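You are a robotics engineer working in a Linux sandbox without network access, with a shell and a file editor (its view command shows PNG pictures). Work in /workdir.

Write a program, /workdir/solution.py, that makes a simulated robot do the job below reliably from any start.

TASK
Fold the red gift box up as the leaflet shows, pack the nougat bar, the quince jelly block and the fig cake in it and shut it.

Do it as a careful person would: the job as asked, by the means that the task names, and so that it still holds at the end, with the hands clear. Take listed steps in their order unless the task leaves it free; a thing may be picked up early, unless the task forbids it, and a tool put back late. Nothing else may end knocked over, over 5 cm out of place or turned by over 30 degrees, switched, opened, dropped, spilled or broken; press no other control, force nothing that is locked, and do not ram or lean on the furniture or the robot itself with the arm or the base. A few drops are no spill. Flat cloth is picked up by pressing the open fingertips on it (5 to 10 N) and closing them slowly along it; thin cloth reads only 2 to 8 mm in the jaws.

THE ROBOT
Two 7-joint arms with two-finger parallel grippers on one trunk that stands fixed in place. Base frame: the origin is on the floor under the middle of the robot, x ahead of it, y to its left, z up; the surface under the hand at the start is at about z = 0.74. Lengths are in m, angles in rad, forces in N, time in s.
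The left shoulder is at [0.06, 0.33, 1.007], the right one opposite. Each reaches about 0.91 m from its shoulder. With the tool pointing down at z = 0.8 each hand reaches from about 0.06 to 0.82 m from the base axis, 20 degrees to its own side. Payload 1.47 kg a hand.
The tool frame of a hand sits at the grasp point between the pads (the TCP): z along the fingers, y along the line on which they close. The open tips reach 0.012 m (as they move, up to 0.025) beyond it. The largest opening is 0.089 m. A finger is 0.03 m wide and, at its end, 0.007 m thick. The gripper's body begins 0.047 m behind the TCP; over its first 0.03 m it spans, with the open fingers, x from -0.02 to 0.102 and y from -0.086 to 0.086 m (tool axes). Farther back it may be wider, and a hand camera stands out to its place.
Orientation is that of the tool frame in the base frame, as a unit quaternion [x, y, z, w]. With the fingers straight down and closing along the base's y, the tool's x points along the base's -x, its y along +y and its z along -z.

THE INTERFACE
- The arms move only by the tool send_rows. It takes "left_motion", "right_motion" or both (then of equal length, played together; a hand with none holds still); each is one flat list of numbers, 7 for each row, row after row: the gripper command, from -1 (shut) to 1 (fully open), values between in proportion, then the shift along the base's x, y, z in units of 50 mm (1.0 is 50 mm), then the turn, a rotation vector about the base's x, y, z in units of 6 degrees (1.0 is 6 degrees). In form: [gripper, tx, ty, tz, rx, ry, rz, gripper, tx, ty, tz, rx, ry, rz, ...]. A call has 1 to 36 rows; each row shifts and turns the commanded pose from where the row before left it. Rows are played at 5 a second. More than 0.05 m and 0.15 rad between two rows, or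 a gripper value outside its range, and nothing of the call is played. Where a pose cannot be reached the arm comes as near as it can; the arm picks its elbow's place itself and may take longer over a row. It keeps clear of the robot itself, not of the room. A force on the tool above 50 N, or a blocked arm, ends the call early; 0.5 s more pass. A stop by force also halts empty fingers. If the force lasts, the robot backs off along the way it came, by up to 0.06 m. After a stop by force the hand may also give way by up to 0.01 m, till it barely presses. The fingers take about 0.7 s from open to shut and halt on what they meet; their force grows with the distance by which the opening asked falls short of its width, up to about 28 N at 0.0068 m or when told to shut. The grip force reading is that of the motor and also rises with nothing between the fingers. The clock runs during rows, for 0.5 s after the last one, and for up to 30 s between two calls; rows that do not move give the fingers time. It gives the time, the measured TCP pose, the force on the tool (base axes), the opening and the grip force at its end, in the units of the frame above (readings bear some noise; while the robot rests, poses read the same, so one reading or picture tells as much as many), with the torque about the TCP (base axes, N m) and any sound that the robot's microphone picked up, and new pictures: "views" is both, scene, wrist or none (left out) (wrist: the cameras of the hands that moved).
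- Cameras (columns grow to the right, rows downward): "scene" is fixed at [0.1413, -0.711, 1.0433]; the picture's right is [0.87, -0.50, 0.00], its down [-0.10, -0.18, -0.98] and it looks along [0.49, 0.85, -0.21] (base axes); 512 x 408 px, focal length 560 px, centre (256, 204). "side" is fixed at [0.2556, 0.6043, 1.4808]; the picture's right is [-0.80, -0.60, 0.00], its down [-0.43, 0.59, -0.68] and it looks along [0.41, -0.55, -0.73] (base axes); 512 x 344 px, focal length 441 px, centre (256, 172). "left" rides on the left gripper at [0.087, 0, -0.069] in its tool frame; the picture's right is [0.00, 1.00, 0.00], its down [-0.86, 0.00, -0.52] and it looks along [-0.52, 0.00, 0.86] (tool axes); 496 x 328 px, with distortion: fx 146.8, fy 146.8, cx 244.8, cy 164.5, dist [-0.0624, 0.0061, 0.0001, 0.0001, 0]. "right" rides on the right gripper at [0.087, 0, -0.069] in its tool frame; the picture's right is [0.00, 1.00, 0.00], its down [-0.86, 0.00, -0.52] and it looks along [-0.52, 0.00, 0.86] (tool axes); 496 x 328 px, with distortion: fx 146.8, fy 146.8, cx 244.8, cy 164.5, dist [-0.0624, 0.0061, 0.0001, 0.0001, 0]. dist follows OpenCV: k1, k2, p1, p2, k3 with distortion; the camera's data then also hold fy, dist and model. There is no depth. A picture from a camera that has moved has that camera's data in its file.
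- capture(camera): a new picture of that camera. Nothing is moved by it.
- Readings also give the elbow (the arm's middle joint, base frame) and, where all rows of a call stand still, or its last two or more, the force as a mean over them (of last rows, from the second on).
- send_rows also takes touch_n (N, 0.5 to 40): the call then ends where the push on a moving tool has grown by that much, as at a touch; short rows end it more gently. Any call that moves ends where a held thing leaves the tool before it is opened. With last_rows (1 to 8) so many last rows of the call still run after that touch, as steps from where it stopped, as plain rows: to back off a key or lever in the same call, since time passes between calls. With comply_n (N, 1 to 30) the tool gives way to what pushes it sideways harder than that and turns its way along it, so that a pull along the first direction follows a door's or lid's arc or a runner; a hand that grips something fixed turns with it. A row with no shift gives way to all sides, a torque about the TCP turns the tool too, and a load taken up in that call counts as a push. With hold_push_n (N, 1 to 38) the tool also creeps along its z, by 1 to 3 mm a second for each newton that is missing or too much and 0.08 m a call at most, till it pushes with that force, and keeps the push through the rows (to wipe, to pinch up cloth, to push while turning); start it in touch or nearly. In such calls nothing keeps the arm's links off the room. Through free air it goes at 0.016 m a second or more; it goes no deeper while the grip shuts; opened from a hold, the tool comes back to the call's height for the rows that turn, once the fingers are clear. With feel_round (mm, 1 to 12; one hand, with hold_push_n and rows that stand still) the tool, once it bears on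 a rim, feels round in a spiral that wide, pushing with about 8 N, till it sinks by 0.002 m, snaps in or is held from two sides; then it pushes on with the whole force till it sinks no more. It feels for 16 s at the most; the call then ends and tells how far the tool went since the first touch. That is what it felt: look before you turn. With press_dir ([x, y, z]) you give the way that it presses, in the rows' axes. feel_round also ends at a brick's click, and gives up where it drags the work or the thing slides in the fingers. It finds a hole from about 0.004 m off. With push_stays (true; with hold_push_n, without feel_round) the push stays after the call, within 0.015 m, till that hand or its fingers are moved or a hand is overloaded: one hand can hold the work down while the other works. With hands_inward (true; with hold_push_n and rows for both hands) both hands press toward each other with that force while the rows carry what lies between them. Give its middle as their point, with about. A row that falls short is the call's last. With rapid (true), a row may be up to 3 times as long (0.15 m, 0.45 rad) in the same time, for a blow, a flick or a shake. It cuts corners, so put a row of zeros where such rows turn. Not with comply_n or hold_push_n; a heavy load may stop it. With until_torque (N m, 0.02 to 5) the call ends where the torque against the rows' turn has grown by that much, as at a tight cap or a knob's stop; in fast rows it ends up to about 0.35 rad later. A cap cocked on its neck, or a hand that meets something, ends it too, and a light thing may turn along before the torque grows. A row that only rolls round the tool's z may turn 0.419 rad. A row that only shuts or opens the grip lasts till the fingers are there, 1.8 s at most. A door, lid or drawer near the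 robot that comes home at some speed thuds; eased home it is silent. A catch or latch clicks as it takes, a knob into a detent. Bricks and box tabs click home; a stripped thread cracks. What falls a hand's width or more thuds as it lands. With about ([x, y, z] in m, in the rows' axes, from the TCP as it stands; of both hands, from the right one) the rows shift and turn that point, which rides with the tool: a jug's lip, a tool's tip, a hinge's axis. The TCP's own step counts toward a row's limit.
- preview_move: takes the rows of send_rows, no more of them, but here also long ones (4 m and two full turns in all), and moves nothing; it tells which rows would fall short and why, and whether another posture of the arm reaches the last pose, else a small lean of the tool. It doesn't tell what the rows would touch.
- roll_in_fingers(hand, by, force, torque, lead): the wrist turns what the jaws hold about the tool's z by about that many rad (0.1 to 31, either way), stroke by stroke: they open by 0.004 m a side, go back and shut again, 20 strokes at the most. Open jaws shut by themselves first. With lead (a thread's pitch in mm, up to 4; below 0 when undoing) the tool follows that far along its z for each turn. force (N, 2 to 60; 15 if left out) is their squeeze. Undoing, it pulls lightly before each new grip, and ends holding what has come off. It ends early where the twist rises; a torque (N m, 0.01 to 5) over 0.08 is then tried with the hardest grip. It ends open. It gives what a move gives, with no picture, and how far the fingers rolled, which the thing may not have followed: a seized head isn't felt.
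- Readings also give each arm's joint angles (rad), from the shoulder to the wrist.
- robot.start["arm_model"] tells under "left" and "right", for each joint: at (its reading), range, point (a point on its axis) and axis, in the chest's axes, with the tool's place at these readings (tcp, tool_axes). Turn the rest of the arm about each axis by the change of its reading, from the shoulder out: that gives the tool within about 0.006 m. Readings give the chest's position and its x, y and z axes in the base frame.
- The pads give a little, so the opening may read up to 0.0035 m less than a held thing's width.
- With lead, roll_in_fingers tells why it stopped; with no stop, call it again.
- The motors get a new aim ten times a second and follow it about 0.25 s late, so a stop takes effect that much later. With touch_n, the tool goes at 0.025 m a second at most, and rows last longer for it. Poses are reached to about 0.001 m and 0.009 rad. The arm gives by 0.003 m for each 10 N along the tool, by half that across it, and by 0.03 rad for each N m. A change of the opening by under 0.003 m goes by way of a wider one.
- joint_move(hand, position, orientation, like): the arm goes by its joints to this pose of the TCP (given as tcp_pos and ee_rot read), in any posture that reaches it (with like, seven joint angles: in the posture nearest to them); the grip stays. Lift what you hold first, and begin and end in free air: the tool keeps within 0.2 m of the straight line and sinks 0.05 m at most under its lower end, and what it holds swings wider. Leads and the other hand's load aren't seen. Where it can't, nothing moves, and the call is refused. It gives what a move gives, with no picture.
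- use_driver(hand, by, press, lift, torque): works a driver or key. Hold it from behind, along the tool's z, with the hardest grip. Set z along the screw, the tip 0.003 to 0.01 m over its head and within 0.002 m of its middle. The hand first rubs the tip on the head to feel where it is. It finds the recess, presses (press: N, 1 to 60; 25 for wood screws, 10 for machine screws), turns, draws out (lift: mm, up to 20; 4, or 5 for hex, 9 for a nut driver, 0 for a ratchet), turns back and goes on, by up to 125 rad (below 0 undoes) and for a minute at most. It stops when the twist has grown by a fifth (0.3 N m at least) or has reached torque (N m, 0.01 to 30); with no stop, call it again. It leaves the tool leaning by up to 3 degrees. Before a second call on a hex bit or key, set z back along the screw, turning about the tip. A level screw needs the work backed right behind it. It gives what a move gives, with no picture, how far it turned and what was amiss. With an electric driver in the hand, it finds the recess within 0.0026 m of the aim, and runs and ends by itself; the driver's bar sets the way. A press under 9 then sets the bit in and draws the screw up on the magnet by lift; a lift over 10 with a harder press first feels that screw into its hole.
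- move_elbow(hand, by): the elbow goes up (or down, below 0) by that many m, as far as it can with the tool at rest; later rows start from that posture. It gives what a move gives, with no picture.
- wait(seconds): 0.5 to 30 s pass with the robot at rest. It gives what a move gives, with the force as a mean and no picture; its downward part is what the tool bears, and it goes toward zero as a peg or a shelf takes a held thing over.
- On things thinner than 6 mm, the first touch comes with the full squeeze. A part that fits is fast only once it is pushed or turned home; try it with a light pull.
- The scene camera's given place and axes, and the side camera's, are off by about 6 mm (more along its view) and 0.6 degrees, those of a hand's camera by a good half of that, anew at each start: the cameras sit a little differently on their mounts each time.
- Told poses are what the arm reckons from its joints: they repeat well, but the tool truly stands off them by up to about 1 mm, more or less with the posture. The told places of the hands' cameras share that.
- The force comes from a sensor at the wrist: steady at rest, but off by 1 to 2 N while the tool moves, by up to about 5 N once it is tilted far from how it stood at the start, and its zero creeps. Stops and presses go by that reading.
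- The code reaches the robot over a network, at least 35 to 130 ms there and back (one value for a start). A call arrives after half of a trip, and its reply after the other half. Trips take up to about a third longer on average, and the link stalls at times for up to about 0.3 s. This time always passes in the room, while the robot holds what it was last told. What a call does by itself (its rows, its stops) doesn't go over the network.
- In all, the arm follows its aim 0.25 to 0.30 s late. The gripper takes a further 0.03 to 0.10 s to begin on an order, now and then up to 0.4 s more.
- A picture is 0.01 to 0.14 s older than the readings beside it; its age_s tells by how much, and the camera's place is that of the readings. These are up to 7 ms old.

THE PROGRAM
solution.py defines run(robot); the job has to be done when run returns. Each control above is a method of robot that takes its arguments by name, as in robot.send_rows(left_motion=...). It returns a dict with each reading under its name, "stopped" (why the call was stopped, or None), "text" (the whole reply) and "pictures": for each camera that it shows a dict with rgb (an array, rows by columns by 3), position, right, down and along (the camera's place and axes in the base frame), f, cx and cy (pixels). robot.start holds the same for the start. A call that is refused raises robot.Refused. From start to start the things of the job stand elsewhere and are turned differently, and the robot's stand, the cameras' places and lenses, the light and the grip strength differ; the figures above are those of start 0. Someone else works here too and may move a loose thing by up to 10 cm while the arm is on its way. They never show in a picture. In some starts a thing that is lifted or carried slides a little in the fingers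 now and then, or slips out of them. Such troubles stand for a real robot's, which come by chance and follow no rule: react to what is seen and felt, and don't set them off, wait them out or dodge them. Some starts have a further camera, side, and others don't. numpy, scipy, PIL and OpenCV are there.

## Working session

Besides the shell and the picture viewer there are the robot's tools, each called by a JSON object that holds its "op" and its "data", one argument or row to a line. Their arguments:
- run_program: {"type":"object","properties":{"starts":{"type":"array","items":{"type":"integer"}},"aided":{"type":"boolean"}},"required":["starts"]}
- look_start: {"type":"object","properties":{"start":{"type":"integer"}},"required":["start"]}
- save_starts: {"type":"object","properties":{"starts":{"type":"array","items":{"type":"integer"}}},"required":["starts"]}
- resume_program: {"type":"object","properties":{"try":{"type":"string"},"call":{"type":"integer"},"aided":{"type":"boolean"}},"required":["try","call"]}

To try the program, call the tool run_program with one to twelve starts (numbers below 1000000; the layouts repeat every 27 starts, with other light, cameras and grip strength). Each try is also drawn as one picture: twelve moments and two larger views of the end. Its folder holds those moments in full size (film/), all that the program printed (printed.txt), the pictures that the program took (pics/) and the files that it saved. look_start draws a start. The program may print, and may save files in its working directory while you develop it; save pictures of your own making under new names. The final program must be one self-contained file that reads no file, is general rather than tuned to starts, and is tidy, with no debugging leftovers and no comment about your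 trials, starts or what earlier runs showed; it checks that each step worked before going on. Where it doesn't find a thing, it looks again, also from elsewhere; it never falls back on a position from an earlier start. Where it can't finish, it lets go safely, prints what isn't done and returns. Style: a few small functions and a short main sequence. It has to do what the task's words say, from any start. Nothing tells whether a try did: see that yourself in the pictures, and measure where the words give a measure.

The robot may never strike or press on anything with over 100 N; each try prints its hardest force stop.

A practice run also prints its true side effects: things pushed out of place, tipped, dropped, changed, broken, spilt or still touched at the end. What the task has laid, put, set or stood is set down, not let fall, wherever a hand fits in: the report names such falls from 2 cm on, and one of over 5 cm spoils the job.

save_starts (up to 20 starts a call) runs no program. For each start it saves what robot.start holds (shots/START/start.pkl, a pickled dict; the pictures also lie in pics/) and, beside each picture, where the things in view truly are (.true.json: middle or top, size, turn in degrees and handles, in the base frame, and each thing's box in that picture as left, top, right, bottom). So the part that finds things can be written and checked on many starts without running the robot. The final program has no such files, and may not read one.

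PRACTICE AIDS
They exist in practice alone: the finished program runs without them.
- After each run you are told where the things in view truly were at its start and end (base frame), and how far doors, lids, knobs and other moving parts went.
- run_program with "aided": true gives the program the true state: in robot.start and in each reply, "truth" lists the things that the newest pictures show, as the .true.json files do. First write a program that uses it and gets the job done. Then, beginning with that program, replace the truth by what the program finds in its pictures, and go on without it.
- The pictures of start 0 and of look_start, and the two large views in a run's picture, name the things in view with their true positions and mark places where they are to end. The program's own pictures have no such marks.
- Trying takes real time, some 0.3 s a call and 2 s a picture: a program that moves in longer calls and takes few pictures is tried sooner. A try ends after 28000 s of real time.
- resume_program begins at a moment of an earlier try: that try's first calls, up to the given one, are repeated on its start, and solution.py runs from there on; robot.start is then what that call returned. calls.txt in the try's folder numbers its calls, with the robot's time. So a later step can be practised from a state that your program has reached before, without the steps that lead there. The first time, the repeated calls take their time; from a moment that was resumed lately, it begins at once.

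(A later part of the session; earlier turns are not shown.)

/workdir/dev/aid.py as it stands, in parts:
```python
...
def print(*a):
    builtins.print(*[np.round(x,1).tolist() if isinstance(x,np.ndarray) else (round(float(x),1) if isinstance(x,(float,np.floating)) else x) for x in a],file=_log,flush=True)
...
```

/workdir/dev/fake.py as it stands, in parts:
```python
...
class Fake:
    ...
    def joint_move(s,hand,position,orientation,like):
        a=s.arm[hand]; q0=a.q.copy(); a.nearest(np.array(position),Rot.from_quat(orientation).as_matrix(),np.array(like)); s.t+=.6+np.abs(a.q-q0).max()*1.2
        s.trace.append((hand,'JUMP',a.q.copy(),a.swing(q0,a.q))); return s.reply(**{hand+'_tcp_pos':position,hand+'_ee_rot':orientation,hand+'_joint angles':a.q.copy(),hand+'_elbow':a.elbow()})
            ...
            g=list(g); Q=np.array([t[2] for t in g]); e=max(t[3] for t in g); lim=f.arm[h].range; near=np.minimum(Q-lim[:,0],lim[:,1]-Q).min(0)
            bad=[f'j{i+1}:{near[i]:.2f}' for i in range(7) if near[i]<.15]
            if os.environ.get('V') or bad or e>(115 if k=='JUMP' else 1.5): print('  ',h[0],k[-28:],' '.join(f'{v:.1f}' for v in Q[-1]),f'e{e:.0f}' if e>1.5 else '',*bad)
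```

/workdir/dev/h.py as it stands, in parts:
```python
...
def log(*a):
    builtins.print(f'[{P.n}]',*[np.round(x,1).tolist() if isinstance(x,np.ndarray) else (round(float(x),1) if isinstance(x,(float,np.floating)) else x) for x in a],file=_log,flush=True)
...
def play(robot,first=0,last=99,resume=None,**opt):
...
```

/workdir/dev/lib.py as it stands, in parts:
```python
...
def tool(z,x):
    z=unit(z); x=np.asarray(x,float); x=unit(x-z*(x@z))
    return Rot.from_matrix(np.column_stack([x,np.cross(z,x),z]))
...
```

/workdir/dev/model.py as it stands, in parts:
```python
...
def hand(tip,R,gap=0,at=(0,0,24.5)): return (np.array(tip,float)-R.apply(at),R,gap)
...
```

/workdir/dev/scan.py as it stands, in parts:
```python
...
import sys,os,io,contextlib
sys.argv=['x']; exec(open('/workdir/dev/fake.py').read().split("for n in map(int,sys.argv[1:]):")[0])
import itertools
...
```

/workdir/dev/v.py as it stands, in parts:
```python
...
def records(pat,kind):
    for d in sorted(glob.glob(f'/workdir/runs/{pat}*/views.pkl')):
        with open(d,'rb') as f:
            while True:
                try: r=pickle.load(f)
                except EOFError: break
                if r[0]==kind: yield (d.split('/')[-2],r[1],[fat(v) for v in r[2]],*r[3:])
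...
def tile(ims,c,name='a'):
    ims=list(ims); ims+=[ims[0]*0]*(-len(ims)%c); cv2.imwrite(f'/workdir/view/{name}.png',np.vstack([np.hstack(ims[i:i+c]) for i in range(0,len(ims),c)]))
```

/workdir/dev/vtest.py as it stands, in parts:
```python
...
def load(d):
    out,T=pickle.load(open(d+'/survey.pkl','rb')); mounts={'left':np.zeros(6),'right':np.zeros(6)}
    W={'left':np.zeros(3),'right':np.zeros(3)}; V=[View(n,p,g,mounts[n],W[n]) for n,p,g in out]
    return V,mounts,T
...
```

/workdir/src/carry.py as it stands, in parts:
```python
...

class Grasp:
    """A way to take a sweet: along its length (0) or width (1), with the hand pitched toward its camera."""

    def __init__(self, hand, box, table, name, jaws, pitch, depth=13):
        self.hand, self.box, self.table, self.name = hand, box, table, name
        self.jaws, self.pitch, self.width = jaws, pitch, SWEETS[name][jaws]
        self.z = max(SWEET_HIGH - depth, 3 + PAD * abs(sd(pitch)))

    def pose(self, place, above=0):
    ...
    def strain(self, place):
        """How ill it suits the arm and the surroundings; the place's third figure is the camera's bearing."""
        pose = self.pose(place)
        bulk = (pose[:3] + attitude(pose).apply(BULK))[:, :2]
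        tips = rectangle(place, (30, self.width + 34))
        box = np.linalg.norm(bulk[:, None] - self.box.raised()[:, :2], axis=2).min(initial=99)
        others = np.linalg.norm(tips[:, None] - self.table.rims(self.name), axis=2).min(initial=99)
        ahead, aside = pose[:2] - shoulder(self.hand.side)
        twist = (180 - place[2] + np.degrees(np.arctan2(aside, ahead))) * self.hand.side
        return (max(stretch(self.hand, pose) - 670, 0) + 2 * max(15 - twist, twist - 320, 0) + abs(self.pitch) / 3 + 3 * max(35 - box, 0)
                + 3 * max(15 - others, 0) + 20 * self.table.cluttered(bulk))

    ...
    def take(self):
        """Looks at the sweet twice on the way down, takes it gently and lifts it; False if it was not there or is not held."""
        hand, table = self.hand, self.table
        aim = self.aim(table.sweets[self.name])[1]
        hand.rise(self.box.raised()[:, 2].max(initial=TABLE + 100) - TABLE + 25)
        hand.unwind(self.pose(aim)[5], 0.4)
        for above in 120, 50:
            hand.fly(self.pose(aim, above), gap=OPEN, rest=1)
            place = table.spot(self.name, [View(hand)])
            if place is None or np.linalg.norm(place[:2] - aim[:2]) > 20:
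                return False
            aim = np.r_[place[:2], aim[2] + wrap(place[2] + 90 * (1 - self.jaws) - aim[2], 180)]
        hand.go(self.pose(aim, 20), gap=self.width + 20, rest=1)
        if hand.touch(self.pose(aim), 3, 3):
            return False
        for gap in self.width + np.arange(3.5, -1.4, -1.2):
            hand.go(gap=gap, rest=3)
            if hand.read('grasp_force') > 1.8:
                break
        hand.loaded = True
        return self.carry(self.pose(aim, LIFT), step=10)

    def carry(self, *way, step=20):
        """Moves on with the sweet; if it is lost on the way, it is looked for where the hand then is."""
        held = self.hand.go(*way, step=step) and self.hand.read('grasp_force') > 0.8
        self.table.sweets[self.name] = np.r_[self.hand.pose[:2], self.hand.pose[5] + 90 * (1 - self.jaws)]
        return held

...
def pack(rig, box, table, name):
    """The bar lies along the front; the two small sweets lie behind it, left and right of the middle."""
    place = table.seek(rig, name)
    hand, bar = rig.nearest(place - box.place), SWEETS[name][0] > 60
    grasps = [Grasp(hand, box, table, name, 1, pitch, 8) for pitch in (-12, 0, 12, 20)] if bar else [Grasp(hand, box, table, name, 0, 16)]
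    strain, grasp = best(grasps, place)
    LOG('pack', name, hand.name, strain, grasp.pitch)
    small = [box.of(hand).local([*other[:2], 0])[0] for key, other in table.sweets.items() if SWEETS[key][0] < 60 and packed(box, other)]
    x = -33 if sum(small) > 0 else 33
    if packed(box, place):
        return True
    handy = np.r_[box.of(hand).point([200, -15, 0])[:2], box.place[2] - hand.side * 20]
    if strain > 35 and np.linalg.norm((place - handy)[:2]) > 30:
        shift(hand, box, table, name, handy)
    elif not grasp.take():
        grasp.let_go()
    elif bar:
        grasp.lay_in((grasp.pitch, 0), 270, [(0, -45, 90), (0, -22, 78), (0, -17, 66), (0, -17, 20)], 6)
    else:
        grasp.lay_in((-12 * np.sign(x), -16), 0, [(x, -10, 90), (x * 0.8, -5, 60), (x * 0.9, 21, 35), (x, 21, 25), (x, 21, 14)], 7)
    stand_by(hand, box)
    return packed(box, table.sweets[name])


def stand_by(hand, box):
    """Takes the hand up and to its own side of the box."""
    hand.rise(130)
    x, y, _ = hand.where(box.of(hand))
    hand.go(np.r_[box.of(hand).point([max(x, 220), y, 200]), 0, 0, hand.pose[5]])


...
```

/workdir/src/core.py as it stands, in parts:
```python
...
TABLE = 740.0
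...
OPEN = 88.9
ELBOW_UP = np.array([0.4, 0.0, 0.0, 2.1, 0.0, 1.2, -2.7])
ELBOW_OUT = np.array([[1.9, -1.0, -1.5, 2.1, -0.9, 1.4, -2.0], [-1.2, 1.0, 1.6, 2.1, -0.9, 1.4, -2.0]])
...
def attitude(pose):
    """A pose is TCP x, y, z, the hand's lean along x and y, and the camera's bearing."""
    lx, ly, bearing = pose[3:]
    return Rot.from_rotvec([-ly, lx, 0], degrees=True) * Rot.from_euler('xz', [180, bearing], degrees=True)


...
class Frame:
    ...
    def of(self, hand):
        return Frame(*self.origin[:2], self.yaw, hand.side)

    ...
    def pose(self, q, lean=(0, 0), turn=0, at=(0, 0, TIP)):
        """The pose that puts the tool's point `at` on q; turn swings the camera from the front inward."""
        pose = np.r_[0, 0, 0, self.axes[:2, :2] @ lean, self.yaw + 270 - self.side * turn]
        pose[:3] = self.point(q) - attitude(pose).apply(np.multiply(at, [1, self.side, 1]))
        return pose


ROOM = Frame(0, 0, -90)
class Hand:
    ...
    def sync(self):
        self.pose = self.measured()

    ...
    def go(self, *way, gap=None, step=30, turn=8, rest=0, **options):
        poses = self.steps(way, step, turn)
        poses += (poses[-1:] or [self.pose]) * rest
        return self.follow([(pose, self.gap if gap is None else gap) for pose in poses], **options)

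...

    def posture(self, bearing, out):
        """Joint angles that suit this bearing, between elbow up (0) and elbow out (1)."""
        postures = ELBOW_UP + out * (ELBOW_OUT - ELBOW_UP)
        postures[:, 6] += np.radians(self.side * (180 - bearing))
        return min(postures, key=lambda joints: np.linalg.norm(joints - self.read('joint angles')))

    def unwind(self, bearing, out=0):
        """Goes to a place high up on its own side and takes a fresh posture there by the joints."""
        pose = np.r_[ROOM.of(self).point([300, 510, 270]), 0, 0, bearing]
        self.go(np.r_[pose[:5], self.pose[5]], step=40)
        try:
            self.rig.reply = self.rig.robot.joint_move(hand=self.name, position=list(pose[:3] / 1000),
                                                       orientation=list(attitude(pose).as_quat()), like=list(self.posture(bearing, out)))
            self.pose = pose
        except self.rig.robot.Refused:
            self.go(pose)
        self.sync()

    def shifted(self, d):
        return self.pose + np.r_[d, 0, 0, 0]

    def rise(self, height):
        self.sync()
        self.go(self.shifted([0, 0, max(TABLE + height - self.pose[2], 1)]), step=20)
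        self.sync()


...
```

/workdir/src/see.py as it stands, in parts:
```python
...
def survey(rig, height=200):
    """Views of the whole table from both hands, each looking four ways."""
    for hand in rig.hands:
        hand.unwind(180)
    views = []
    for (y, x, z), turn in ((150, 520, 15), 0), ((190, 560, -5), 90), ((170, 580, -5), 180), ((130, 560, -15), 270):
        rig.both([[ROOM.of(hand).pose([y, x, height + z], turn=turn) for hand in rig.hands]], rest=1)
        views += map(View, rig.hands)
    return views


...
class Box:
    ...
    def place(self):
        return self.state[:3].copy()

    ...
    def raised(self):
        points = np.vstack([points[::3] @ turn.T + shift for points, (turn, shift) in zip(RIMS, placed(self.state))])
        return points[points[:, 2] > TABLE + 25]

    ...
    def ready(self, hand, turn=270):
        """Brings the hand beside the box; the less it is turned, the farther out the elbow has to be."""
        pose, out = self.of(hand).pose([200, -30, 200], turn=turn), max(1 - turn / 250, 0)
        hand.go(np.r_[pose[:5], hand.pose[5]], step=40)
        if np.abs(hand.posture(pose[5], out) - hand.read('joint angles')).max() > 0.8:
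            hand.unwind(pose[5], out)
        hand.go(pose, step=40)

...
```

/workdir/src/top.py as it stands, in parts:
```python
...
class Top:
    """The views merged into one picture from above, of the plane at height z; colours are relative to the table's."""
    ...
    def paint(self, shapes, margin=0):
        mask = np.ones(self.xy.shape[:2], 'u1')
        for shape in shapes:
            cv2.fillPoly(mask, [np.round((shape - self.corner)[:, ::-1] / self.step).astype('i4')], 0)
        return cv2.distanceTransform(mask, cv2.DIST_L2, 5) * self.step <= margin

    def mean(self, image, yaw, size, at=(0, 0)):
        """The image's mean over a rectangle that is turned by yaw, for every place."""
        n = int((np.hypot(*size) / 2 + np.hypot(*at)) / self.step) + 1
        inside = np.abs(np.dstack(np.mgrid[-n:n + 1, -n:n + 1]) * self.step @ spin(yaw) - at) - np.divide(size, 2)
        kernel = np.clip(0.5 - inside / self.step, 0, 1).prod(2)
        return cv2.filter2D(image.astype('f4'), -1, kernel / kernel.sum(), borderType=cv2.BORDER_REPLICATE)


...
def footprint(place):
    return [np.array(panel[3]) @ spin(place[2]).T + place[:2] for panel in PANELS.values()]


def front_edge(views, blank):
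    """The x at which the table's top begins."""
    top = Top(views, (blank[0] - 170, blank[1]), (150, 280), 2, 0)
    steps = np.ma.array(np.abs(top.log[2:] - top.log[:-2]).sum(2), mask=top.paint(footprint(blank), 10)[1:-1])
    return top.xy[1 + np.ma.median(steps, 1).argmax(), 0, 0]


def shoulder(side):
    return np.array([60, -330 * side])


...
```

{"op": "run_program", "data": {
  "starts": [2],
  "aided": true
}}

```text
start 2: the program ran to its end; ended at 63 s after 20 calls; force stops 0; side effects: none; picture: runs/054_start2/film.png
truly, at the start (base frame, m): red gift box middle [0.569, -0.012, 0.741], turned -90.0 degrees; nougat bar middle [0.437, -0.216, 0.748], turned 90.0 degrees; red gift box inside top [0.573, -0.012, 0.743], turned -90.0 degrees; quince jelly block middle [0.728, -0.229, 0.748], turned 119.0 degrees; fig cake middle [0.751, 0.193, 0.748], turned -3.0 degrees; long peg middle [0.619, -0.5, 0.798], turned 90.0 degrees; short peg middle [0.571, -0.5, 0.778], turned 90.0 degrees; long peg middle [0.619, -0.536, 0.798], turned 90.0 degrees; short peg middle [0.571, -0.536, 0.778], turned 90.0 degrees; red gift box right inner wall middle [0.568, -0.196, 0.741], turned to -0.0 degrees (shut 90.0, open 0.0); long peg middle [0.619, -0.572, 0.798], turned 90.0 degrees; red gift box left front ear middle [0.493, 0.088, 0.741], turned to -0.0 degrees (shut 90.0, open 0.0); short peg middle [0.571, -0.572, 0.778], turned 90.0 degrees; red gift box right wall top middle [0.568, -0.162, 0.741], turned to -0.0 degrees (shut 90.0, open 0.0); red gift box left inner wall middle [0.569, 0.172, 0.741], turned to -0.0 degrees (shut 90.0, open 0.0); red gift box left wall top middle [0.569, 0.138, 0.741], turned to -0.0 degrees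 (shut 90.0, open 0.0)
truly, at the end (base frame, m): red gift box middle [0.569, -0.012, 0.741], turned -90.0 degrees; nougat bar middle [0.437, -0.216, 0.748], turned 90.0 degrees; red gift box inside top [0.573, -0.012, 0.743], turned -90.0 degrees; quince jelly block middle [0.728, -0.229, 0.748], turned 119.0 degrees; fig cake middle [0.751, 0.193, 0.748], turned -3.0 degrees; cross head middle [0.575, 0.345, 0.753], turned 135.0 degrees; red gift box right inner wall middle [0.568, -0.196, 0.741], turned to -0.0 degrees (shut 90.0, open 0.0); finial nut middle [0.55, 0.43, 0.756], turned 90.0 degrees; red gift box left inner wall middle [0.569, 0.172, 0.741], turned to -0.0 degrees (shut 90.0, open 0.0); cross head middle [0.655, 0.41, 0.753], turned 110.0 degrees; long peg middle [0.619, -0.5, 0.798], turned 90.0 degrees; red gift box right wall top middle [0.568, -0.162, 0.741], turned to -0.0 degrees (shut 90.0, open 0.0); short peg middle [0.571, -0.5, 0.778], turned 90.0 degrees; red gift box left wall top middle [0.569, 0.138, 0.741], turned to -0.0 degrees (shut 90.0, open 0.0); red gift box right outer wall middle [0.569, -0.127, 0.741], turned to -0.0 degrees (shut 90.0, open 0.0); long peg middle [0.619, -0.536, 0.798], turned 90.0 degrees
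truly, parts that move: red gift box right inner wall turns from 90 (shut) to 0 (open) degrees: -0 at the start, -0 to -0 on the way, -0 at the end; red gift box left front ear turns from 90 (shut) to 0 (open) degrees: -0 at the start, -0 to -0 on the way, -0 at the end; red gift box right wall top turns from 90 (shut) to 0 (open) degrees: -0 at the start, -0 to -0 on the way, -0 at the end; red gift box left inner wall turns from 90 (shut) to 0 (open) degrees: -0 at the start, -0 to -0 on the way, -0 at the end; red gift box left wall top turns from 90 (shut) to 0 (open) degrees: -0 at the start, -0 to -0 on the way, -0 at the end; red gift box right outer wall turns from 90 (shut) to 0 (open) degrees: -0 at the start, -0 to -0 on the way, -0 at the end
```

```bash
cd /workdir; cat $(ls -d runs/054*)/log.txt
```

```text
[0] left [0.7, -0.3, -0.3, 2.1, -0.1, 1.3, -2.7]
[1] [0.3, 0, -0.2, 1.9, 0, 1.2, -2.5] -> [0.3, 0.0, -0.3, 1.9, 0.0, 1.2, -2.6] 2.1 [121.0, 324.0, 1298.2]
[2] [-1.2, 0.9, 1.8, 1.8, -0.9, 1.6, -1.9] -> [-1.2, 0.9, 1.8, 1.8, -0.9, 1.6, -1.9] 3.3 [184.0, 520.1, 1200.1]
[3] [0.3, 0, -0.2, 1.9, 0, 1.2, 1.7] -> [0.1, 0.0, -0.0, 1.9, 0.0, 1.2, 1.6] 4.8 [120.0, 326.1, 1299.0]
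[4] [-1.3, 0, 1.4, 1.9, 0, 1.2, -1.5] -> [-1.2, 0.1, 1.4, 1.9, -0.1, 1.2, -1.4] 5.0 [124.0, 358.1, 1296.0]
[5] [-1.3, 0.6, 1.7, 1.9, -0.6, 1.4, -1.0] -> [-1.3, 0.6, 1.7, 1.8, -0.6, 1.4, -1.1] 1.4 [152.8, 471.0, 1252.0]
[6] [-1.3, 0, 1.4, 1.9, 0, 1.2, 0] -> [-1.2, 0.1, 1.3, 1.9, -0.1, 1.2, 0.1] 2.1 [122.8, 350.2, 1296.9]
[7] [0.3, 0, -0.2, 1.9, 0, 1.2, 1.7] -> [0.1, 0.0, -0.0, 1.9, 0.0, 1.2, 1.6] 2.5 [121.1, 326.2, 1298.1]
[8] [-0.3, 0.3, 0.5, 1.9, -0.3, 1.3, -1.3] -> [-0.4, 0.0, 0.4, 1.9, -0.0, 1.2, -1.5] 4.5 [120.9, 329.9, 1297.7]
[9] -0.1 [-1.2, 0.9, 1.8, 1.8, -0.9, 1.6, -0.9] 2.3 [187.0, 521.9, 1196.1]
[10] NOTE left hand out of reach, approached as far as the arm can: row 1
[10] 0.3 [-1.3, 0.2, 1.5, 1.9, -0.3, 1.3, -1.3] 1.5 [129.0, 388.0, 1291.1]
[10] right [-1.8, -0.5, 1.5, 1.8, 0.5, 1.4, 2.7]
[11] [0.3, 0, -0.2, 1.9, 0, 1.2, -2.5] -> [-0.1, 0.0, 0.2, 1.9, -0.0, 1.2, -2.6] 6.7 [121.2, -327.9, 1297.8]
[12] [-1.2, 0.9, 1.8, 1.8, -0.9, 1.6, -1.9] -> [-1.2, 0.9, 1.8, 1.8, -0.9, 1.6, -1.9] 2.9 [185.1, -518.9, 1200.1]
[13] [0.3, 0, -0.2, 1.9, 0, 1.2, 1.7] -> [0.0, 0.0, 0.0, 1.9, -0.0, 1.2, 1.6] 5.0 [120.0, -326.1, 1299.0]
[14] [-1.3, 0, 1.4, 1.9, 0, 1.2, -1.5] -> [-1.2, 0.1, 1.4, 1.9, -0.1, 1.2, -1.4] 4.2 [125.0, -361.1, 1295.9]
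[15] [-1.3, 0.6, 1.7, 1.9, -0.6, 1.4, -1.0] -> [-1.3, 0.6, 1.7, 1.8, -0.6, 1.4, -1.1] 1.4 [153.9, -470.1, 1252.2]
[16] [-1.3, 0, 1.4, 1.9, 0, 1.2, 0] -> [-1.2, 0.1, 1.3, 1.9, -0.1, 1.2, 0.1] 2.1 [123.0, -349.1, 1297.0]
[17] [0.3, 0, -0.2, 1.9, 0, 1.2, 1.7] -> [-0.0, 0.0, 0.1, 1.9, -0.0, 1.2, 1.6] 2.5 [121.0, -327.0, 1298.0]
[18] [-0.3, 0.3, 0.5, 1.9, -0.3, 1.3, -1.3] -> [-0.0, 0.0, 0.1, 1.9, -0.0, 1.2, -1.5] 4.4 [121.0, -327.0, 1298.0]
[19] -0.1 [-1.2, 0.8, 1.8, 1.8, -0.8, 1.6, -0.9] 2.5 [178.8, -514.0, 1209.1]
[20] NOTE right hand out of reach, approached as far as the arm can: row 1
[20] 0.3 [-1.3, 0.2, 1.5, 1.9, -0.2, 1.2, -1.4] 1.5 [126.0, -375.0, 1294.1]
```

```bash
cd /workdir; cat > /tmp/e.py <<'EOF'
import sys; sys.path.insert(0,'/workdir/dev'); from ed import *
cut('/workdir/src/core.py','ELBOW_UP =','\n\nLOG','''ELBOW_UP = np.array([0.3, 0.0, -0.2, 2.0, 0.0, 1.2, -2.9])
ELBOW_OUT = np.array([-1.3, 1.0, 1.8, 2.0, -0.9, 1.5, -2.3])
''')
cut('/workdir/src/core.py','    def posture(self','    def shifted(','''    def posture(self, bearing, out):
        """Joint angles that suit this bearing, between elbow up (0) and elbow out (1)."""
        joints = ELBOW_UP + (ELBOW_OUT - ELBOW_UP) * [out > 0, out, out > 0, 0, out, out, out]
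        joints[6] += np.radians(self.side * (180 - bearing))
        return joints

    def hub(self, bearing):
        """A pose high up on the hand's own side, with the wrist turned well within its range."""
        return ROOM.of(self).pose([300, 545, 270], turn=np.clip(self.side * (180 - bearing), 30, 290), at=(0, 0, 0))

    def jump(self, pose, out=0):
        try:
            self.rig.reply = self.rig.robot.joint_move(hand=self.name, position=list(pose[:3] / 1000), orientation=list(attitude(pose).as_quat()),
                                                       like=list(self.posture(pose[5], out)))
            self.pose = pose
        except self.rig.robot.Refused:
            self.go(pose)
        self.sync()

    def unwind(self, bearing, out=0):
        """Takes a fresh posture by the joints, as the arm would wind itself up over many moves of the tool."""
        self.go(self.hub(self.pose[5]), step=40)
        self.jump(self.hub(bearing), out)

''')
sub('/workdir/src/see.py',("        hand.unwind(180)\n","        hand.jump(hand.hub(180))\n"),
("max(1 - turn / 250, 0)","max(1 - turn / 240, 0)"),
("hand.go(np.r_[pose[:5], hand.pose[5]], step=40)","hand.go(np.r_[pose[:5], hand.hub(hand.pose[5])[5]], step=40)"))
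sub('/workdir/src/carry.py',("hand.unwind(self.pose(aim)[5], 0.4)","hand.unwind(self.pose(aim)[5], 0.5 * (twist(hand, self.pose(aim)) < 270))"),
("        ahead, aside = pose[:2] - shoulder(self.hand.side)\n        twist = (180 - place[2] + np.degrees(np.arctan2(aside, ahead))) * self.hand.side\n","        turn = twist(self.hand, pose)\n"),
("2 * max(15 - twist, twist - 320, 0)","2 * max(15 - turn, turn - 320, 0)"),
("class Grasp:",'''def twist(hand, pose):
    """How far the wrist is turned inward from having the camera face the shoulder."""
    ahead, aside = pose[:2] - shoulder(hand.side)
    return (180 - pose[5] + np.degrees(np.arctan2(aside, ahead))) * hand.side


class Grasp:'''),
("        hand.rise(self.box.raised()[:, 2].max(initial=TABLE + 100) - TABLE + 25)\n","        hand.rise(130)\n"))
sub('/workdir/dev/fake.py',("e>(115 if k=='JUMP'","e>(300 if k=='JUMP'"),("near[i]<.15","near[i]<.1"))
EOF
python3 /tmp/e.py; (python3 dev/fake.py 0 1 2 3 4 5 6 7 8 9 10 11 12 13 > /tmp/a.txt &  python3 dev/fake.py 14 15 16 17 18 19 20 21 22 23 24 25 26 > /tmp/b.txt; wait); cat /tmp/a.txt /tmp/b.txt | cut -c1-120 | sed "s/'pry': 70., //;s/'fold_back': 70.//" | head -70
```

```text
0 [572  85 -66] 960 404 {} 402 nr1 qr5 fl39 fl52
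1 [476  35 149] 982 412 {} 353 nr0 qr5 fl7
2 [569 -12 -90] 989 420 {} 402 nr2 qr45 qr53 fl36 fl52
3 [597 -48 -81] 919 378 {} 402 nr0 qr5 fl25
4 [561 -11  18] 991 413 {} 353 nr7 qr7 fl5
5 [457 -36 -57] 967 402 {} 353 nr1 qr5 fl5
6 [ 484   46 -106] 958 405 {} 353 nr2 qr42 qr47 fl5
7 [448  30 -84] 912 376 {} 353 nr0 qr5 fl5
8 [ 547  -36 -103] 936 388 {} 353 nr5 qr8 fl20
9 [486  82 -84] 947 392 {} 353 nr2 qr30 fl5
10 [627  58  64] 967 400 {} 353 nr2 qr5 fl5
11 [564  -2 -59] 965 406 {} 402 nr0 qr82 qr52 fl7
12 [480  -4 -78] 963 402 {} 353 nr2 qr23 fl25
13 [523 -70 -75] 913 375 {} 353 nr0 qr5 fl5
14 [ 452  -33 -106] 940 389 {} 353 nr8 qr5 fl5
15 [582 -81 -60] 916 376 {} 402 nr3 qr20 fl5
16 [520  89 -84] 923 379 {} 353 nr0 qr15 fl14
17 [582  35 -68] 957 401 {} 402 nr2 qr5 fl5
18 [598 -19 -91] 945 389 {} 402 nr4 qr17 fl34
19 [542   4 -87] 912 376 {} 353 nr5 qr7 fl5
20 [490  13 -80] 929 390 {} 353 nr1 qr5 fl70 fl51
21 [539  74 -93] 918 377 {} 353 nr2 qr5 fl9
22 [483  34 -79] 956 401 {} 353 nr1 qr7 fl5
23 [ 526  -19 -110] 940 389 {} 353 nr1 qr18 fl5
24 [494  76 -73] 916 377 {} 353 nr4 qr8 fl5
25 [537 136 -87] 928 379 {} 353 nr5 qr6 fl6
26 [581  16 -76] 963 403 {} 402 nr10 qr8 fl28
```

```bash
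cd /workdir; sed -i 's/point(\[200, -15, 0\])/point([215, -15, 0])/' src/carry.py; python3 dev/fake.py 0 2 6 11 20 | cut -c1-150; cat dev/ftest.py; cd dev; python3 ftest.py 2>&1 | tail -20
```

```text
0 [572  85 -66] 959 404 {'fold_back': 704} 402 nr1 qr5 fl39 fl19
2 [569 -12 -90] 982 420 {'pry': 701, 'fold_back': 709} 402 nr2 qr45 qr22 fl36 fl19
6 [ 484   46 -106] 958 405 {'fold_back': 707} 353 nr2 qr42 qr14 fl5
11 [564  -2 -59] 964 406 {'pry': 701, 'fold_back': 709} 402 nr0 qr82 qr20 fl7
20 [490  13 -80] 928 390 {'fold_back': 707} 353 nr1 qr5 fl70 fl18
from v import *
S=list(pickle.load(open('/tmp/S046.pkl','rb')))+list(records('051','survey'))
ims=[]
for d,_,V,T in S:
    b=T['red gift box']; top=Top(V,(390,b[1]),(70,280),2,0)
    g=np.median(np.abs(top.log[2:]-top.log[:-2]).sum(2),1)
    k=np.argsort(-g); far=[i for i in k if abs(i-k[0])>4][0]
    print(d,top.xy[k[0]+1,0,0],round(g[k[0]],2),round(g[far],2))
    ims.append(np.clip(np.exp(top.log)*[200,150,90],0,255).astype('u1')[::-1,::-1,::-1])
tile([cv2.resize(i,None,fx=2,fy=2) for i in ims],2)
046_start1 354.0 0.09 0.08
046_start10 354.0 0.99 0.16
046_start2 402.0 1.69 0.21
046_start4 352.0 1.66 0.14
046_start8 352.0 1.4 0.16
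046_start9 352.0 1.15 0.15
051_start0 402.0 0.9 0.19
051_start1 354.0 0.09 0.08
051_start2 402.0 1.73 0.21
051_start4 352.0 1.69 0.14
```

```bash
cd /workdir/dev; cat > ftest.py <<'EOF'
from v import *
S=list(records(sys.argv[1] if sys.argv[1:] else '051','survey'))+([] if sys.argv[1:] else list(pickle.load(open('/tmp/S046.pkl','rb'))))
ims=[]
for d,_,V,T in S:
    blank=T['red gift box']
    top = Top(V, (blank[0] - 170, blank[1]), (150, 280), 2, 0)
    g = np.ma.median(np.ma.array(np.abs(top.log[2:] - top.log[:-2]).sum(2), mask=top.paint(footprint(blank), 10)[1:-1]),1)
    k=np.argsort(-g); far=[i for i in k if abs(i-k[0])>4][0]
    print(d,round(front_edge(V,blank)),round(g[k[0]],2),round(g[far],2),round(top.xy[far+1,0,0]))
    ims.append(np.clip(np.exp(top.log)*[200,150,90],0,255).astype('u1')[::-1,::-1,::-1])
tile([cv2.resize(i,None,fx=1.5,fy=1.5) for i in ims],3)
EOF
python3 ftest.py
```

```text
051_start0 402 0.9 0.47 254
051_start1 232 1.04 0.53 160
051_start2 401 1.77 0.23 539
051_start4 351 1.64 0.2 503
046_start1 234 1.09 0.5 160
046_start10 353 0.91 0.2 559
046_start2 401 1.84 0.22 453
046_start4 351 1.69 0.2 249
046_start8 353 1.49 0.56 235
046_start9 352 1.15 0.49 236
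```

View /workdir/view/a.png

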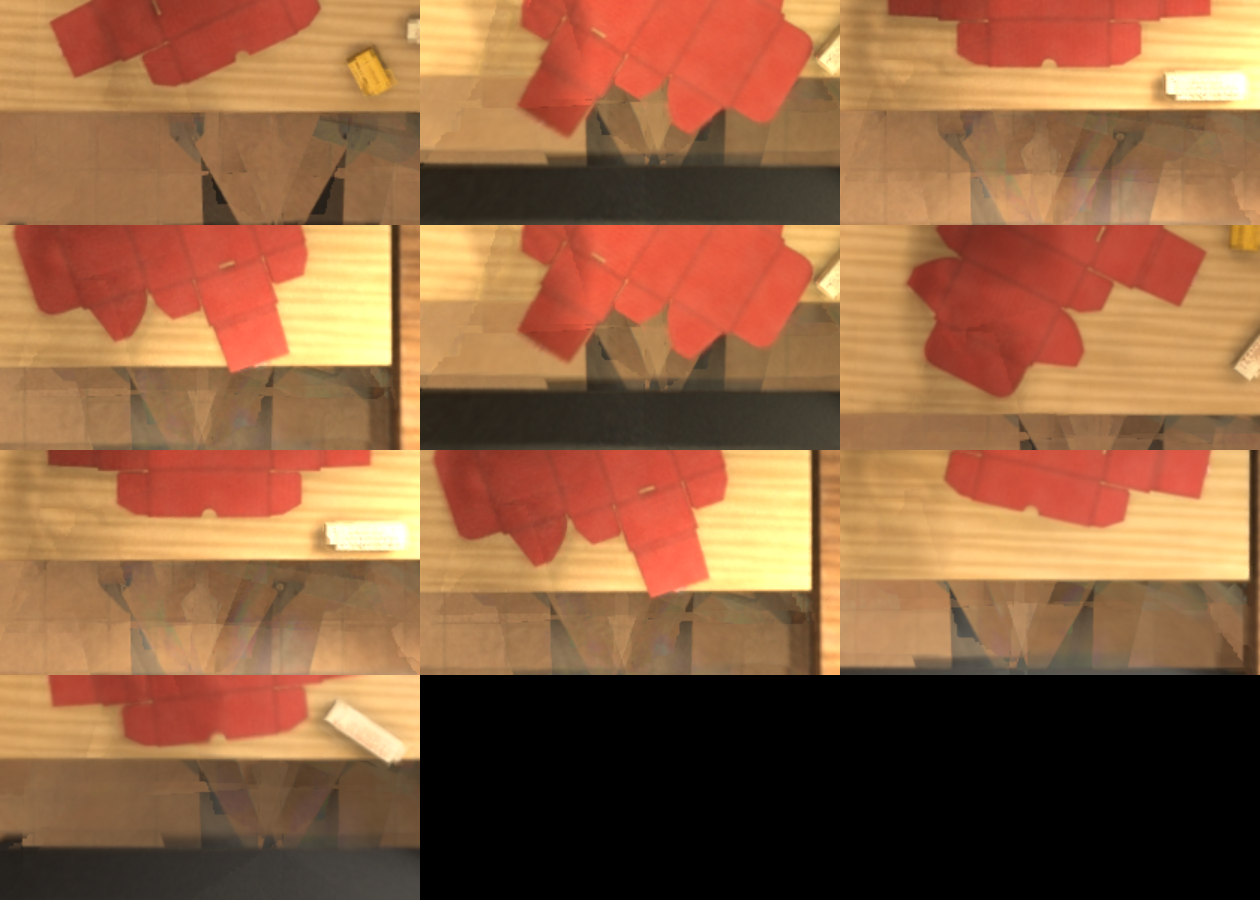

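```bash
cd /workdir/dev; cat > /tmp/t.py <<'EOF'
import sys; sys.path.insert(0,'/workdir/dev')
from v import *
S=list(records('051','survey'))+list(pickle.load(open('/tmp/S046.pkl','rb')))
for d,_,V,T in S:
    blank=T['red gift box']
    top = Top(V, (390, blank[1]), (90, 280), 2, 0); o=[]
    m=top.paint(footprint(blank), 10)
    for f in (lambda a:np.ma.median(a,1),lambda a:np.ma.mean(np.ma.clip(a,-.5,.5),1)):
      for w in (2,4):
        D=top.log[w:]-top.log[:-w]
        g=f(np.ma.array(D@[1,2,-1],mask=m[w//2:-w//2])); k=np.argsort(-g); far=[i for i in k if abs(i-k[0])>4][0]
        o+=[f'{top.xy[k[0]+w//2,0,0]:.0f} {g[k[0]]:.2f}/{g[far]:.2f}']
    print(d,*o,sep=' | ')
EOF
python3 /tmp/t.py
```

```text
051_start0 | 402 0.56/0.05 | 402 0.80/0.09 | 402 0.44/0.03 | 402 0.50/0.04
051_start1 | 354 0.33/0.07 | 354 0.47/0.08 | 354 0.26/0.07 | 354 0.37/0.09
051_start2 | 402 1.14/0.08 | 402 1.54/0.07 | 402 0.46/0.06 | 402 0.47/0.07
051_start4 | 352 1.07/0.03 | 350 1.40/0.06 | 350 0.46/0.04 | 350 0.47/0.05
046_start1 | 354 0.32/0.07 | 354 0.46/0.09 | 354 0.28/0.07 | 354 0.37/0.09
046_start10 | 354 0.76/0.05 | 354 0.86/0.08 | 354 0.41/0.04 | 354 0.46/0.07
046_start2 | 402 1.08/0.07 | 402 1.53/0.08 | 402 0.47/0.06 | 402 0.48/0.06
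046_start4 | 352 1.07/0.04 | 352 1.40/0.06 | 350 0.45/0.05 | 350 0.47/0.06
046_start8 | 352 0.87/0.05 | 352 1.24/0.06 | 354 0.46/0.03 | 352 0.48/0.05
046_start9 | 352 0.73/0.06 | 352 1.16/0.08 | 354 0.49/0.06 | 352 0.50/0.08
```

```bash
cd /workdir; cat > /tmp/e.py <<'EOF'
import sys; sys.path.insert(0,'/workdir/dev'); from ed import *
cut('/workdir/src/top.py','def front_edge','def shoulder','''def front_edge(views, blank):
    """The x at which the table's top begins; it is lighter and yellower than the floor."""
    top = Top(views, (390, blank[1]), (90, 280), 2, 0)
    steps = np.ma.array((top.log[4:] - top.log[:-4]) @ [1, 2, -1], mask=top.paint(footprint(blank), 10)[2:-2])
    return top.xy[2 + np.ma.median(steps, 1).argmax(), 0, 0]


''')
EOF
python3 /tmp/e.py; cat > solution.py <<'EOF'
import sys; sys.path.insert(0,'/workdir/dev')
from h import *
def run(robot): play(robot)
EOF
cp -r src dev/bak/src055; python3 dev/fake.py 1
```

```text
1 [476  35 149] 982 412 {'fold_back': 707} 353 nr0 qr5 fl7
```

{"op": "run_program", "data": {
  "starts": [27,28,29,31],
  "aided": true
}}

```text
start 27: the program ran to its end; ended at 992 s after 508 calls; force stops 16, the hardest at 63 N; side effects: none; picture: runs/055_start27/film.png
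truly, at the start (base frame, m): red gift box middle [0.572, 0.085, 0.741], turned -66.0 degrees; nougat bar middle [0.51, -0.229, 0.748], turned 87.0 degrees; red gift box inside top [0.576, 0.087, 0.743], turned -66.0 degrees; quince jelly block middle [0.456, -0.127, 0.748], turned -152.0 degrees; fig cake middle [0.802, 0.304, 0.748], turned -94.0 degrees; cross head middle [0.575, 0.445, 0.753], turned 135.0 degrees; red gift box left inner wall middle [0.496, 0.253, 0.741], turned to -0.0 degrees (shut 90.0, open 0.0); red gift box left wall top middle [0.51, 0.222, 0.741], turned to -0.0 degrees (shut 90.0, open 0.0); red gift box left back ear middle [0.6, 0.208, 0.741], turned to 0.0 degrees (shut 90.0, open 0.0); red gift box left lid wing middle [0.673, 0.235, 0.741], turned to 0.0 degrees (shut 90.0, open 0.0); red gift box left outer wall middle [0.525, 0.19, 0.741], turned to -0.0 degrees (shut 90.0, open 0.0); red gift box right front ear middle [0.544, -0.037, 0.741], turned to -0.0 degrees (shut 90.0, open 0.0); cross head middle [0.655, 0.51, 0.753], turned 110.0 degrees; finial nut middle [0.55, 0.53, 0.756], turned 90.0 degrees; bell cover middle [0.745, 0.44, 0.752], turned 90.0 degrees; red gift box left front ear middle [0.461, 0.145, 0.741], turned to -0.0 degrees (shut 90.0, open 0.0)
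truly, at the end (base frame, m): red gift box middle [0.467, 0.067, 0.786], turned -60.0 degrees; nougat bar middle [0.516, 0.126, 0.758], turned -125.0 degrees; red gift box inside top [0.469, 0.068, 0.782], turned -60.0 degrees; quince jelly block middle [0.592, -0.189, 0.748], turned -90.0 degrees; fig cake middle [0.802, 0.304, 0.748], turned -94.0 degrees; cross head middle [0.655, 0.51, 0.753], turned 110.0 degrees; bell cover middle [0.745, 0.515, 0.752], turned 90.0 degrees; glide ring middle [0.565, 0.6, 0.742], turned 90.0 degrees; glide ring middle [0.565, 0.67, 0.742], turned 90.0 degrees; red gift box right front ear middle [0.525, 0.008, 0.822], turned to 89.4 degrees (shut 90.0, open 0.0); finial nut middle [0.55, 0.53, 0.756], turned 90.0 degrees; spare bridge tap leaflet middle [0.918, 0.7, 0.873], turned -90.0 degrees; bell cover middle [0.745, 0.44, 0.752], turned 90.0 degrees; red gift box right outer wall middle [0.535, 0.01, 0.795], turned to 89.6 degrees (shut 90.0, open 0.0); red gift box right wall top middle [0.56, 0.028, 0.805], turned to 80.0 degrees (shut 90.0, open 0.0); red gift box right inner wall middle [0.533, 0.017, 0.796], turned to 99.2 degrees (shut 90.0, open 0.0)
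truly, parts that move: red gift box left inner wall turns from 90 (shut) to 0 (open) degrees: -0 at the start, -0 to 108.7 on the way, 97.8 at the end; red gift box left wall top turns from 90 (shut) to 0 (open) degrees: -0 at the start, -0 to 96.2 on the way, 81.5 at the end; red gift box left back ear turns from 90 (shut) to 0 (open) degrees: 0 at the start, -14 to 161.9 on the way, 89.6 at the end; red gift box left lid wing turns from 90 (shut) to 0 (open) degrees: 0 at the start, 0 to 0 on the way, 0 at the end; red gift box left outer wall turns from 90 (shut) to 0 (open) degrees: -0 at the start, -0 to 91.1 on the way, 89.5 at the end; red gift box right front ear turns from 90 (shut) to 0 (open) degrees: -0 at the start, -23.3 to 160 on the way, 89.4 at the end; red gift box left front ear turns from 90 (shut) to 0 (open) degrees: -0 at the start, -23.9 to 163.9 on the way, 89.3 at the end; red gift box back wall turns from 90 (shut) to 0 (open) degrees: -0 at the start, -0 to 142.9 on the way, 72.4 at the end

start 28: the program ran to its end; ended at 892 s after 469 calls; force stops 5, the hardest at 66 N; side effects: none; picture: runs/055_start28/film.png
truly, at the start (base frame, m): red gift box middle [0.476, 0.035, 0.741], turned 149.0 degrees; nougat bar middle [0.412, -0.255, 0.748], turned 139.0 degrees; red gift box inside top [0.474, 0.032, 0.743], turned 149.0 degrees; quince jelly block middle [0.594, -0.206, 0.748], turned 20.0 degrees; fig cake middle [0.76, 0.266, 0.748], turned 99.0 degrees; red gift box right front ear middle [0.43, 0.152, 0.741], turned to -0.0 degrees (shut 90.0, open 0.0); red gift box right outer wall middle [0.378, 0.095, 0.741], turned to -0.0 degrees (shut 90.0, open 0.0); red gift box right wall top middle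 [0.348, 0.113, 0.741], turned to -0.0 degrees (shut 90.0, open 0.0); red gift box front wall middle [0.516, 0.101, 0.741], turned to -0.0 degrees (shut 90.0, open 0.0); red gift box tuck flap middle [0.358, -0.159, 0.741], turned to -0.0 degrees (shut 90.0, open 0.0); red gift box left lid wing middle [0.477, -0.146, 0.741], turned to 0.0 degrees (shut 90.0, open 0.0); red gift box right inner wall middle [0.319, 0.13, 0.741], turned to -0.0 degrees (shut 90.0, open 0.0); red gift box lid middle [0.396, -0.097, 0.741], turned to -0.0 degrees (shut 90.0, open 0.0); red gift box right back ear middle [0.351, 0.022, 0.741], turned to 0.0 degrees (shut 90.0, open 0.0); red gift box left back ear middle [0.522, -0.082, 0.741], turned to 0.0 degrees (shut 90.0, open 0.0); red gift box back wall middle [0.436, -0.032, 0.741], turned to -0.0 degrees (shut 90.0, open 0.0)
truly, at the end (base frame, m): red gift box middle [0.479, 0.074, 0.741], turned -92.0 degrees; nougat bar middle [0.507, 0.113, 0.785], turned 71.0 degrees; red gift box inside top [0.483, 0.074, 0.743], turned -92.0 degrees; quince jelly block middle [0.631, -0.242, 0.748], turned 45.0 degrees; fig cake middle [0.76, 0.266, 0.748], turned 99.0 degrees; bell cover middle [0.695, 0.465, 0.752], turned 90.0 degrees; bell cover middle [0.695, 0.39, 0.752], turned 90.0 degrees; spare bridge tap leaflet middle [0.868, 0.65, 0.873], turned -90.0 degrees; red gift box right lid wing middle [0.539, -0.022, 0.848], turned to 0.0 degrees (shut 90.0, open 0.0); cross head middle [0.605, 0.46, 0.753], turned 110.0 degrees; red gift box tuck flap middle [0.544, 0.073, 0.92], turned to 19.0 degrees (shut 90.0, open 0.0); red gift box right wall top middle [0.477, -0.006, 0.805], turned to 90.0 degrees (shut 90.0, open 0.0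); red gift box lid middle [0.542, 0.073, 0.848], turned to -1.5 degrees (shut 90.0, open 0.0); red gift box right back ear middle [0.508, -0.006, 0.774], turned to 89.3 degrees (shut 90.0, open 0.0); red gift box right outer wall middle [0.477, -0.009, 0.773], turned to 89.5 degrees (shut 90.0, open 0.0); cross head middle [0.525, 0.395, 0.753], turned 135.0 degrees
truly, parts that move: red gift box right front ear turns from 90 (shut) to 0 (open) degrees: -0 at the start, -25.1 to 159.1 on the way, 89.3 at the end; red gift box right outer wall turns from 90 (shut) to 0 (open) degrees: -0 at the start, -0.1 to 91 on the way, 89.5 at the end; red gift box right wall top turns from 90 (shut) to 0 (open) degrees: -0 at the start, -0 to 96.9 on the way, 90 at the end; red gift box front wall turns from 90 (shut) to 0 (open) degrees: -0 at the start, -0 to 145.7 on the way, 86.8 at the end; red gift box tuck flap turns from 90 (shut) to 0 (open) degrees: -0 at the start, -0 to 27.1 on the way, 19 at the end; red gift box left lid wing turns from 90 (shut) to 0 (open) degrees: 0 at the start, -0.9 to 0 on the way, -0.9 at the end; red gift box right inner wall turns from 90 (shut) to 0 (open) degrees: -0 at the start, -0 to 110.4 on the way, 89.3 at the end; red gift box lid turns from 90 (shut) to 0 (open) degrees: -0 at the start, -1.9 to 11.2 on the way, -1.5 at the end

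start 29: the program ran to its end; ended at 1172 s after 587 calls; force stops 0; side effects: gb nougat on the floor; picture: runs/055_start29/film.png
truly, at the start (base frame, m): red gift box middle [0.569, -0.012, 0.741], turned -90.0 degrees; nougat bar middle [0.437, -0.216, 0.748], turned 90.0 degrees; red gift box inside top [0.573, -0.012, 0.743], turned -90.0 degrees; quince jelly block middle [0.728, -0.229, 0.748], turned 119.0 degrees; fig cake middle [0.751, 0.193, 0.748], turned -3.0 degrees; red gift box right inner wall middle [0.568, -0.196, 0.741], turned to -0.0 degrees (shut 90.0, open 0.0); long peg middle [0.619, -0.5, 0.798], turned 90.0 degrees; short peg middle [0.571, -0.5, 0.778], turned 90.0 degrees; red gift box right wall top middle [0.569, -0.162, 0.741], turned to -0.0 degrees (shut 90.0, open 0.0); long peg middle [0.619, -0.536, 0.798], turned 90.0 degrees; short peg middle [0.571, -0.536, 0.778], turned 90.0 degrees; red gift box right outer wall middle [0.569, -0.127, 0.741], turned to -0.0 degrees (shut 90.0, open 0.0); red gift box right front ear middle [0.492, -0.112, 0.741], turned to -0.0 degrees (shut 90.0, open 0.0); long peg middle [0.619, -0.572, 0.798], turned 90.0 degrees; short peg middle [0.571, -0.572, 0.778], turned 90.0 degrees; red gift box right back ear middle [0.645, -0.112, 0.741], turned to 0.0 degrees (shut 90.0, open 0.0)
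truly, at the end (base frame, m): red gift box middle [0.461, 0.043, 0.106], turned -3.0 degrees; nougat bar middle [0.227, -0.121, 0.008], turned -124.0 degrees; quince jelly block middle [0.549, 0.022, 0.748], turned 179.0 degrees; fig cake middle [0.751, 0.193, 0.748], turned -3.0 degrees; red gift box leaflet middle [0.938, -0.089, 0.873], turned -90.0 degrees; long peg middle [0.619, -0.5, 0.798], turned 90.0 degrees; short peg middle [0.571, -0.5, 0.778], turned 90.0 degrees
truly, parts that move: red gift box right inner wall turns from 90 (shut) to 0 (open) degrees: -0 at the start, -0 to 100.8 on the way, 99 at the end; red gift box right wall top turns from 90 (shut) to 0 (open) degrees: -0 at the start, -0.1 to 98.4 on the way, 80.3 at the end; red gift box right outer wall turns from 90 (shut) to 0 (open) degrees: -0 at the start, -0.1 to 91 on the way, 89.6 at the end; red gift box right front ear turns from 90 (shut) to 0 (open) degrees: -0 at the start, -23.7 to 163.3 on the way, 89.4 at the end; red gift box right back ear turns from 90 (shut) to 0 (open) degrees: 0 at the start, 0 to 161.7 on the way, 89.1 at the end; red gift box left inner wall turns from 90 (shut) to 0 (open) degrees: -0 at the start, -0.1 to 109.7 on the way, 91 at the end; red gift box left wall top turns from 90 (shut) to 0 (open) degrees: -0 at the start, -0.2 to 98.3 on the way, 88.4 at the end; red gift box left outer wall turns from 90 (shut) to 0 (open) degrees: -0 at the start, -0.1 to 91.5 on the way, 89.5 at the end

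start 31: the program ran to its end; ended at 373 s after 184 calls; force stops 0; side effects: gift box flap is still touched; picture: runs/055_start31/film.png
truly, at the start (base frame, m): red gift box middle [0.561, -0.011, 0.741], turned 18.0 degrees; nougat bar middle [0.637, -0.19, 0.748], turned 103.0 degrees; red gift box inside top [0.559, -0.007, 0.743], turned 18.0 degrees; quince jelly block middle [0.732, -0.157, 0.748], turned 157.0 degrees; fig cake middle [0.539, 0.357, 0.748], turned -6.0 degrees; red gift box tuck flap middle [0.489, 0.205, 0.741], turned to -0.0 degrees (shut 90.0, open 0.0); red gift box lid middle [0.512, 0.136, 0.741], turned to -0.0 degrees (shut 90.0, open 0.0); red gift box left front ear middle [0.49, -0.115, 0.741], turned to -0.0 degrees (shut 90.0, open 0.0); red gift box right lid wing middle [0.602, 0.165, 0.741], turned to 0.0 degrees (shut 90.0, open 0.0); red gift box left lid wing middle [0.422, 0.105, 0.741], turned to 0.0 degrees (shut 90.0, open 0.0); red gift box left inner wall middle [0.386, -0.069, 0.741], turned to -0.0 degrees (shut 90.0, open 0.0); red gift box left wall top middle [0.418, -0.058, 0.741], turned to -0.0 degrees (shut 90.0, open 0.0); red gift box left outer wall middle [0.451, -0.047, 0.741], turned to -0.0 degrees (shut 90.0, open 0.0); red gift box back wall middle [0.536, 0.063, 0.741], turned to -0.0 degrees (shut 90.0, open 0.0); red gift box right back ear middle [0.632, 0.093, 0.741], turned to 0.0 degrees (shut 90.0, open 0.0); red gift box left back ear middle [0.442, 0.03, 0.741], turned to 0.0 degrees (shut 90.0, open 0.0)
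truly, at the end (base frame, m): red gift box middle [0.494, -0.076, 0.741], turned -83.0 degrees; nougat bar middle [0.659, -0.23, 0.748], turned 0.0 degrees; red gift box inside top [0.498, -0.076, 0.743], turned -83.0 degrees; quince jelly block middle [0.732, -0.174, 0.748], turned -180.0 degrees; fig cake middle [0.539, 0.357, 0.748], turned -6.0 degrees; red gift box tuck flap middle [0.475, -0.078, 0.854], turned to -17.1 degrees (shut 90.0, open 0.0); red gift box lid middle [0.535, -0.071, 0.814], turned to 96.6 degrees (shut 90.0, open 0.0); red gift box left lid wing middle [0.527, 0.022, 0.82], turned to -17.7 degrees (shut 90.0, open 0.0); red gift box front wall middle [0.437, -0.083, 0.771], turned to 70.7 degrees (shut 90.0, open 0.0); red gift box left front ear middle [0.422, 0.016, 0.768], turned to -11.3 degrees (shut 90.0, open 0.0); red gift box back wall middle [0.557, -0.069, 0.768], turned to 56.5 degrees (shut 90.0, open 0.0); red gift box left outer wall middle [0.48, 0.038, 0.742], turned to 0.0 degrees (shut 90.0, open 0.0); red gift box left back ear middle [0.544, 0.031, 0.766], turned to 0.2 degrees (shut 90.0, open 0.0); red gift box right lid wing middle [0.55, -0.164, 0.82], turned to -17.7 degrees (shut 90.0, open 0.0); red gift box right front ear middle [0.446, -0.182, 0.768], turned to -11.3 degrees (shut 90.0, open 0.0); red gift box left wall top middle [0.476, 0.073, 0.742], turned to 0.6 degrees (shut 90.0, open 0.0)
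truly, parts that move: red gift box tuck flap turns from 90 (shut) to 0 (open) degrees: -0 at the start, -37.3 to 44.7 on the way, -17.1 at the end; red gift box lid turns from 90 (shut) to 0 (open) degrees: -0 at the start, -0 to 147.8 on the way, 96.6 at the end; red gift box left front ear turns from 90 (shut) to 0 (open) degrees: -0 at the start, -26.1 to -0 on the way, -11.3 at the end; red gift box right lid wing turns from 90 (shut) to 0 (open) degrees: 0 at the start, -35 to 0.1 on the way, -17.7 at the end; red gift box left lid wing turns from 90 (shut) to 0 (open) degrees: 0 at the start, -35 to 0 on the way, -17.7 at the end; red gift box left inner wall turns from 90 (shut) to 0 (open) degrees: -0 at the start, -0 to -0 on the way, -0 at the end; red gift box left wall top turns from 90 (shut) to 0 (open) degrees: -0 at the start, -0 to 1.4 on the way, 0.6 at the end; red gift box left outer wall turns from 90 (shut) to 0 (open) degrees: -0 at the start, -0.1 to 0.5 on the way, 0 at the end
```

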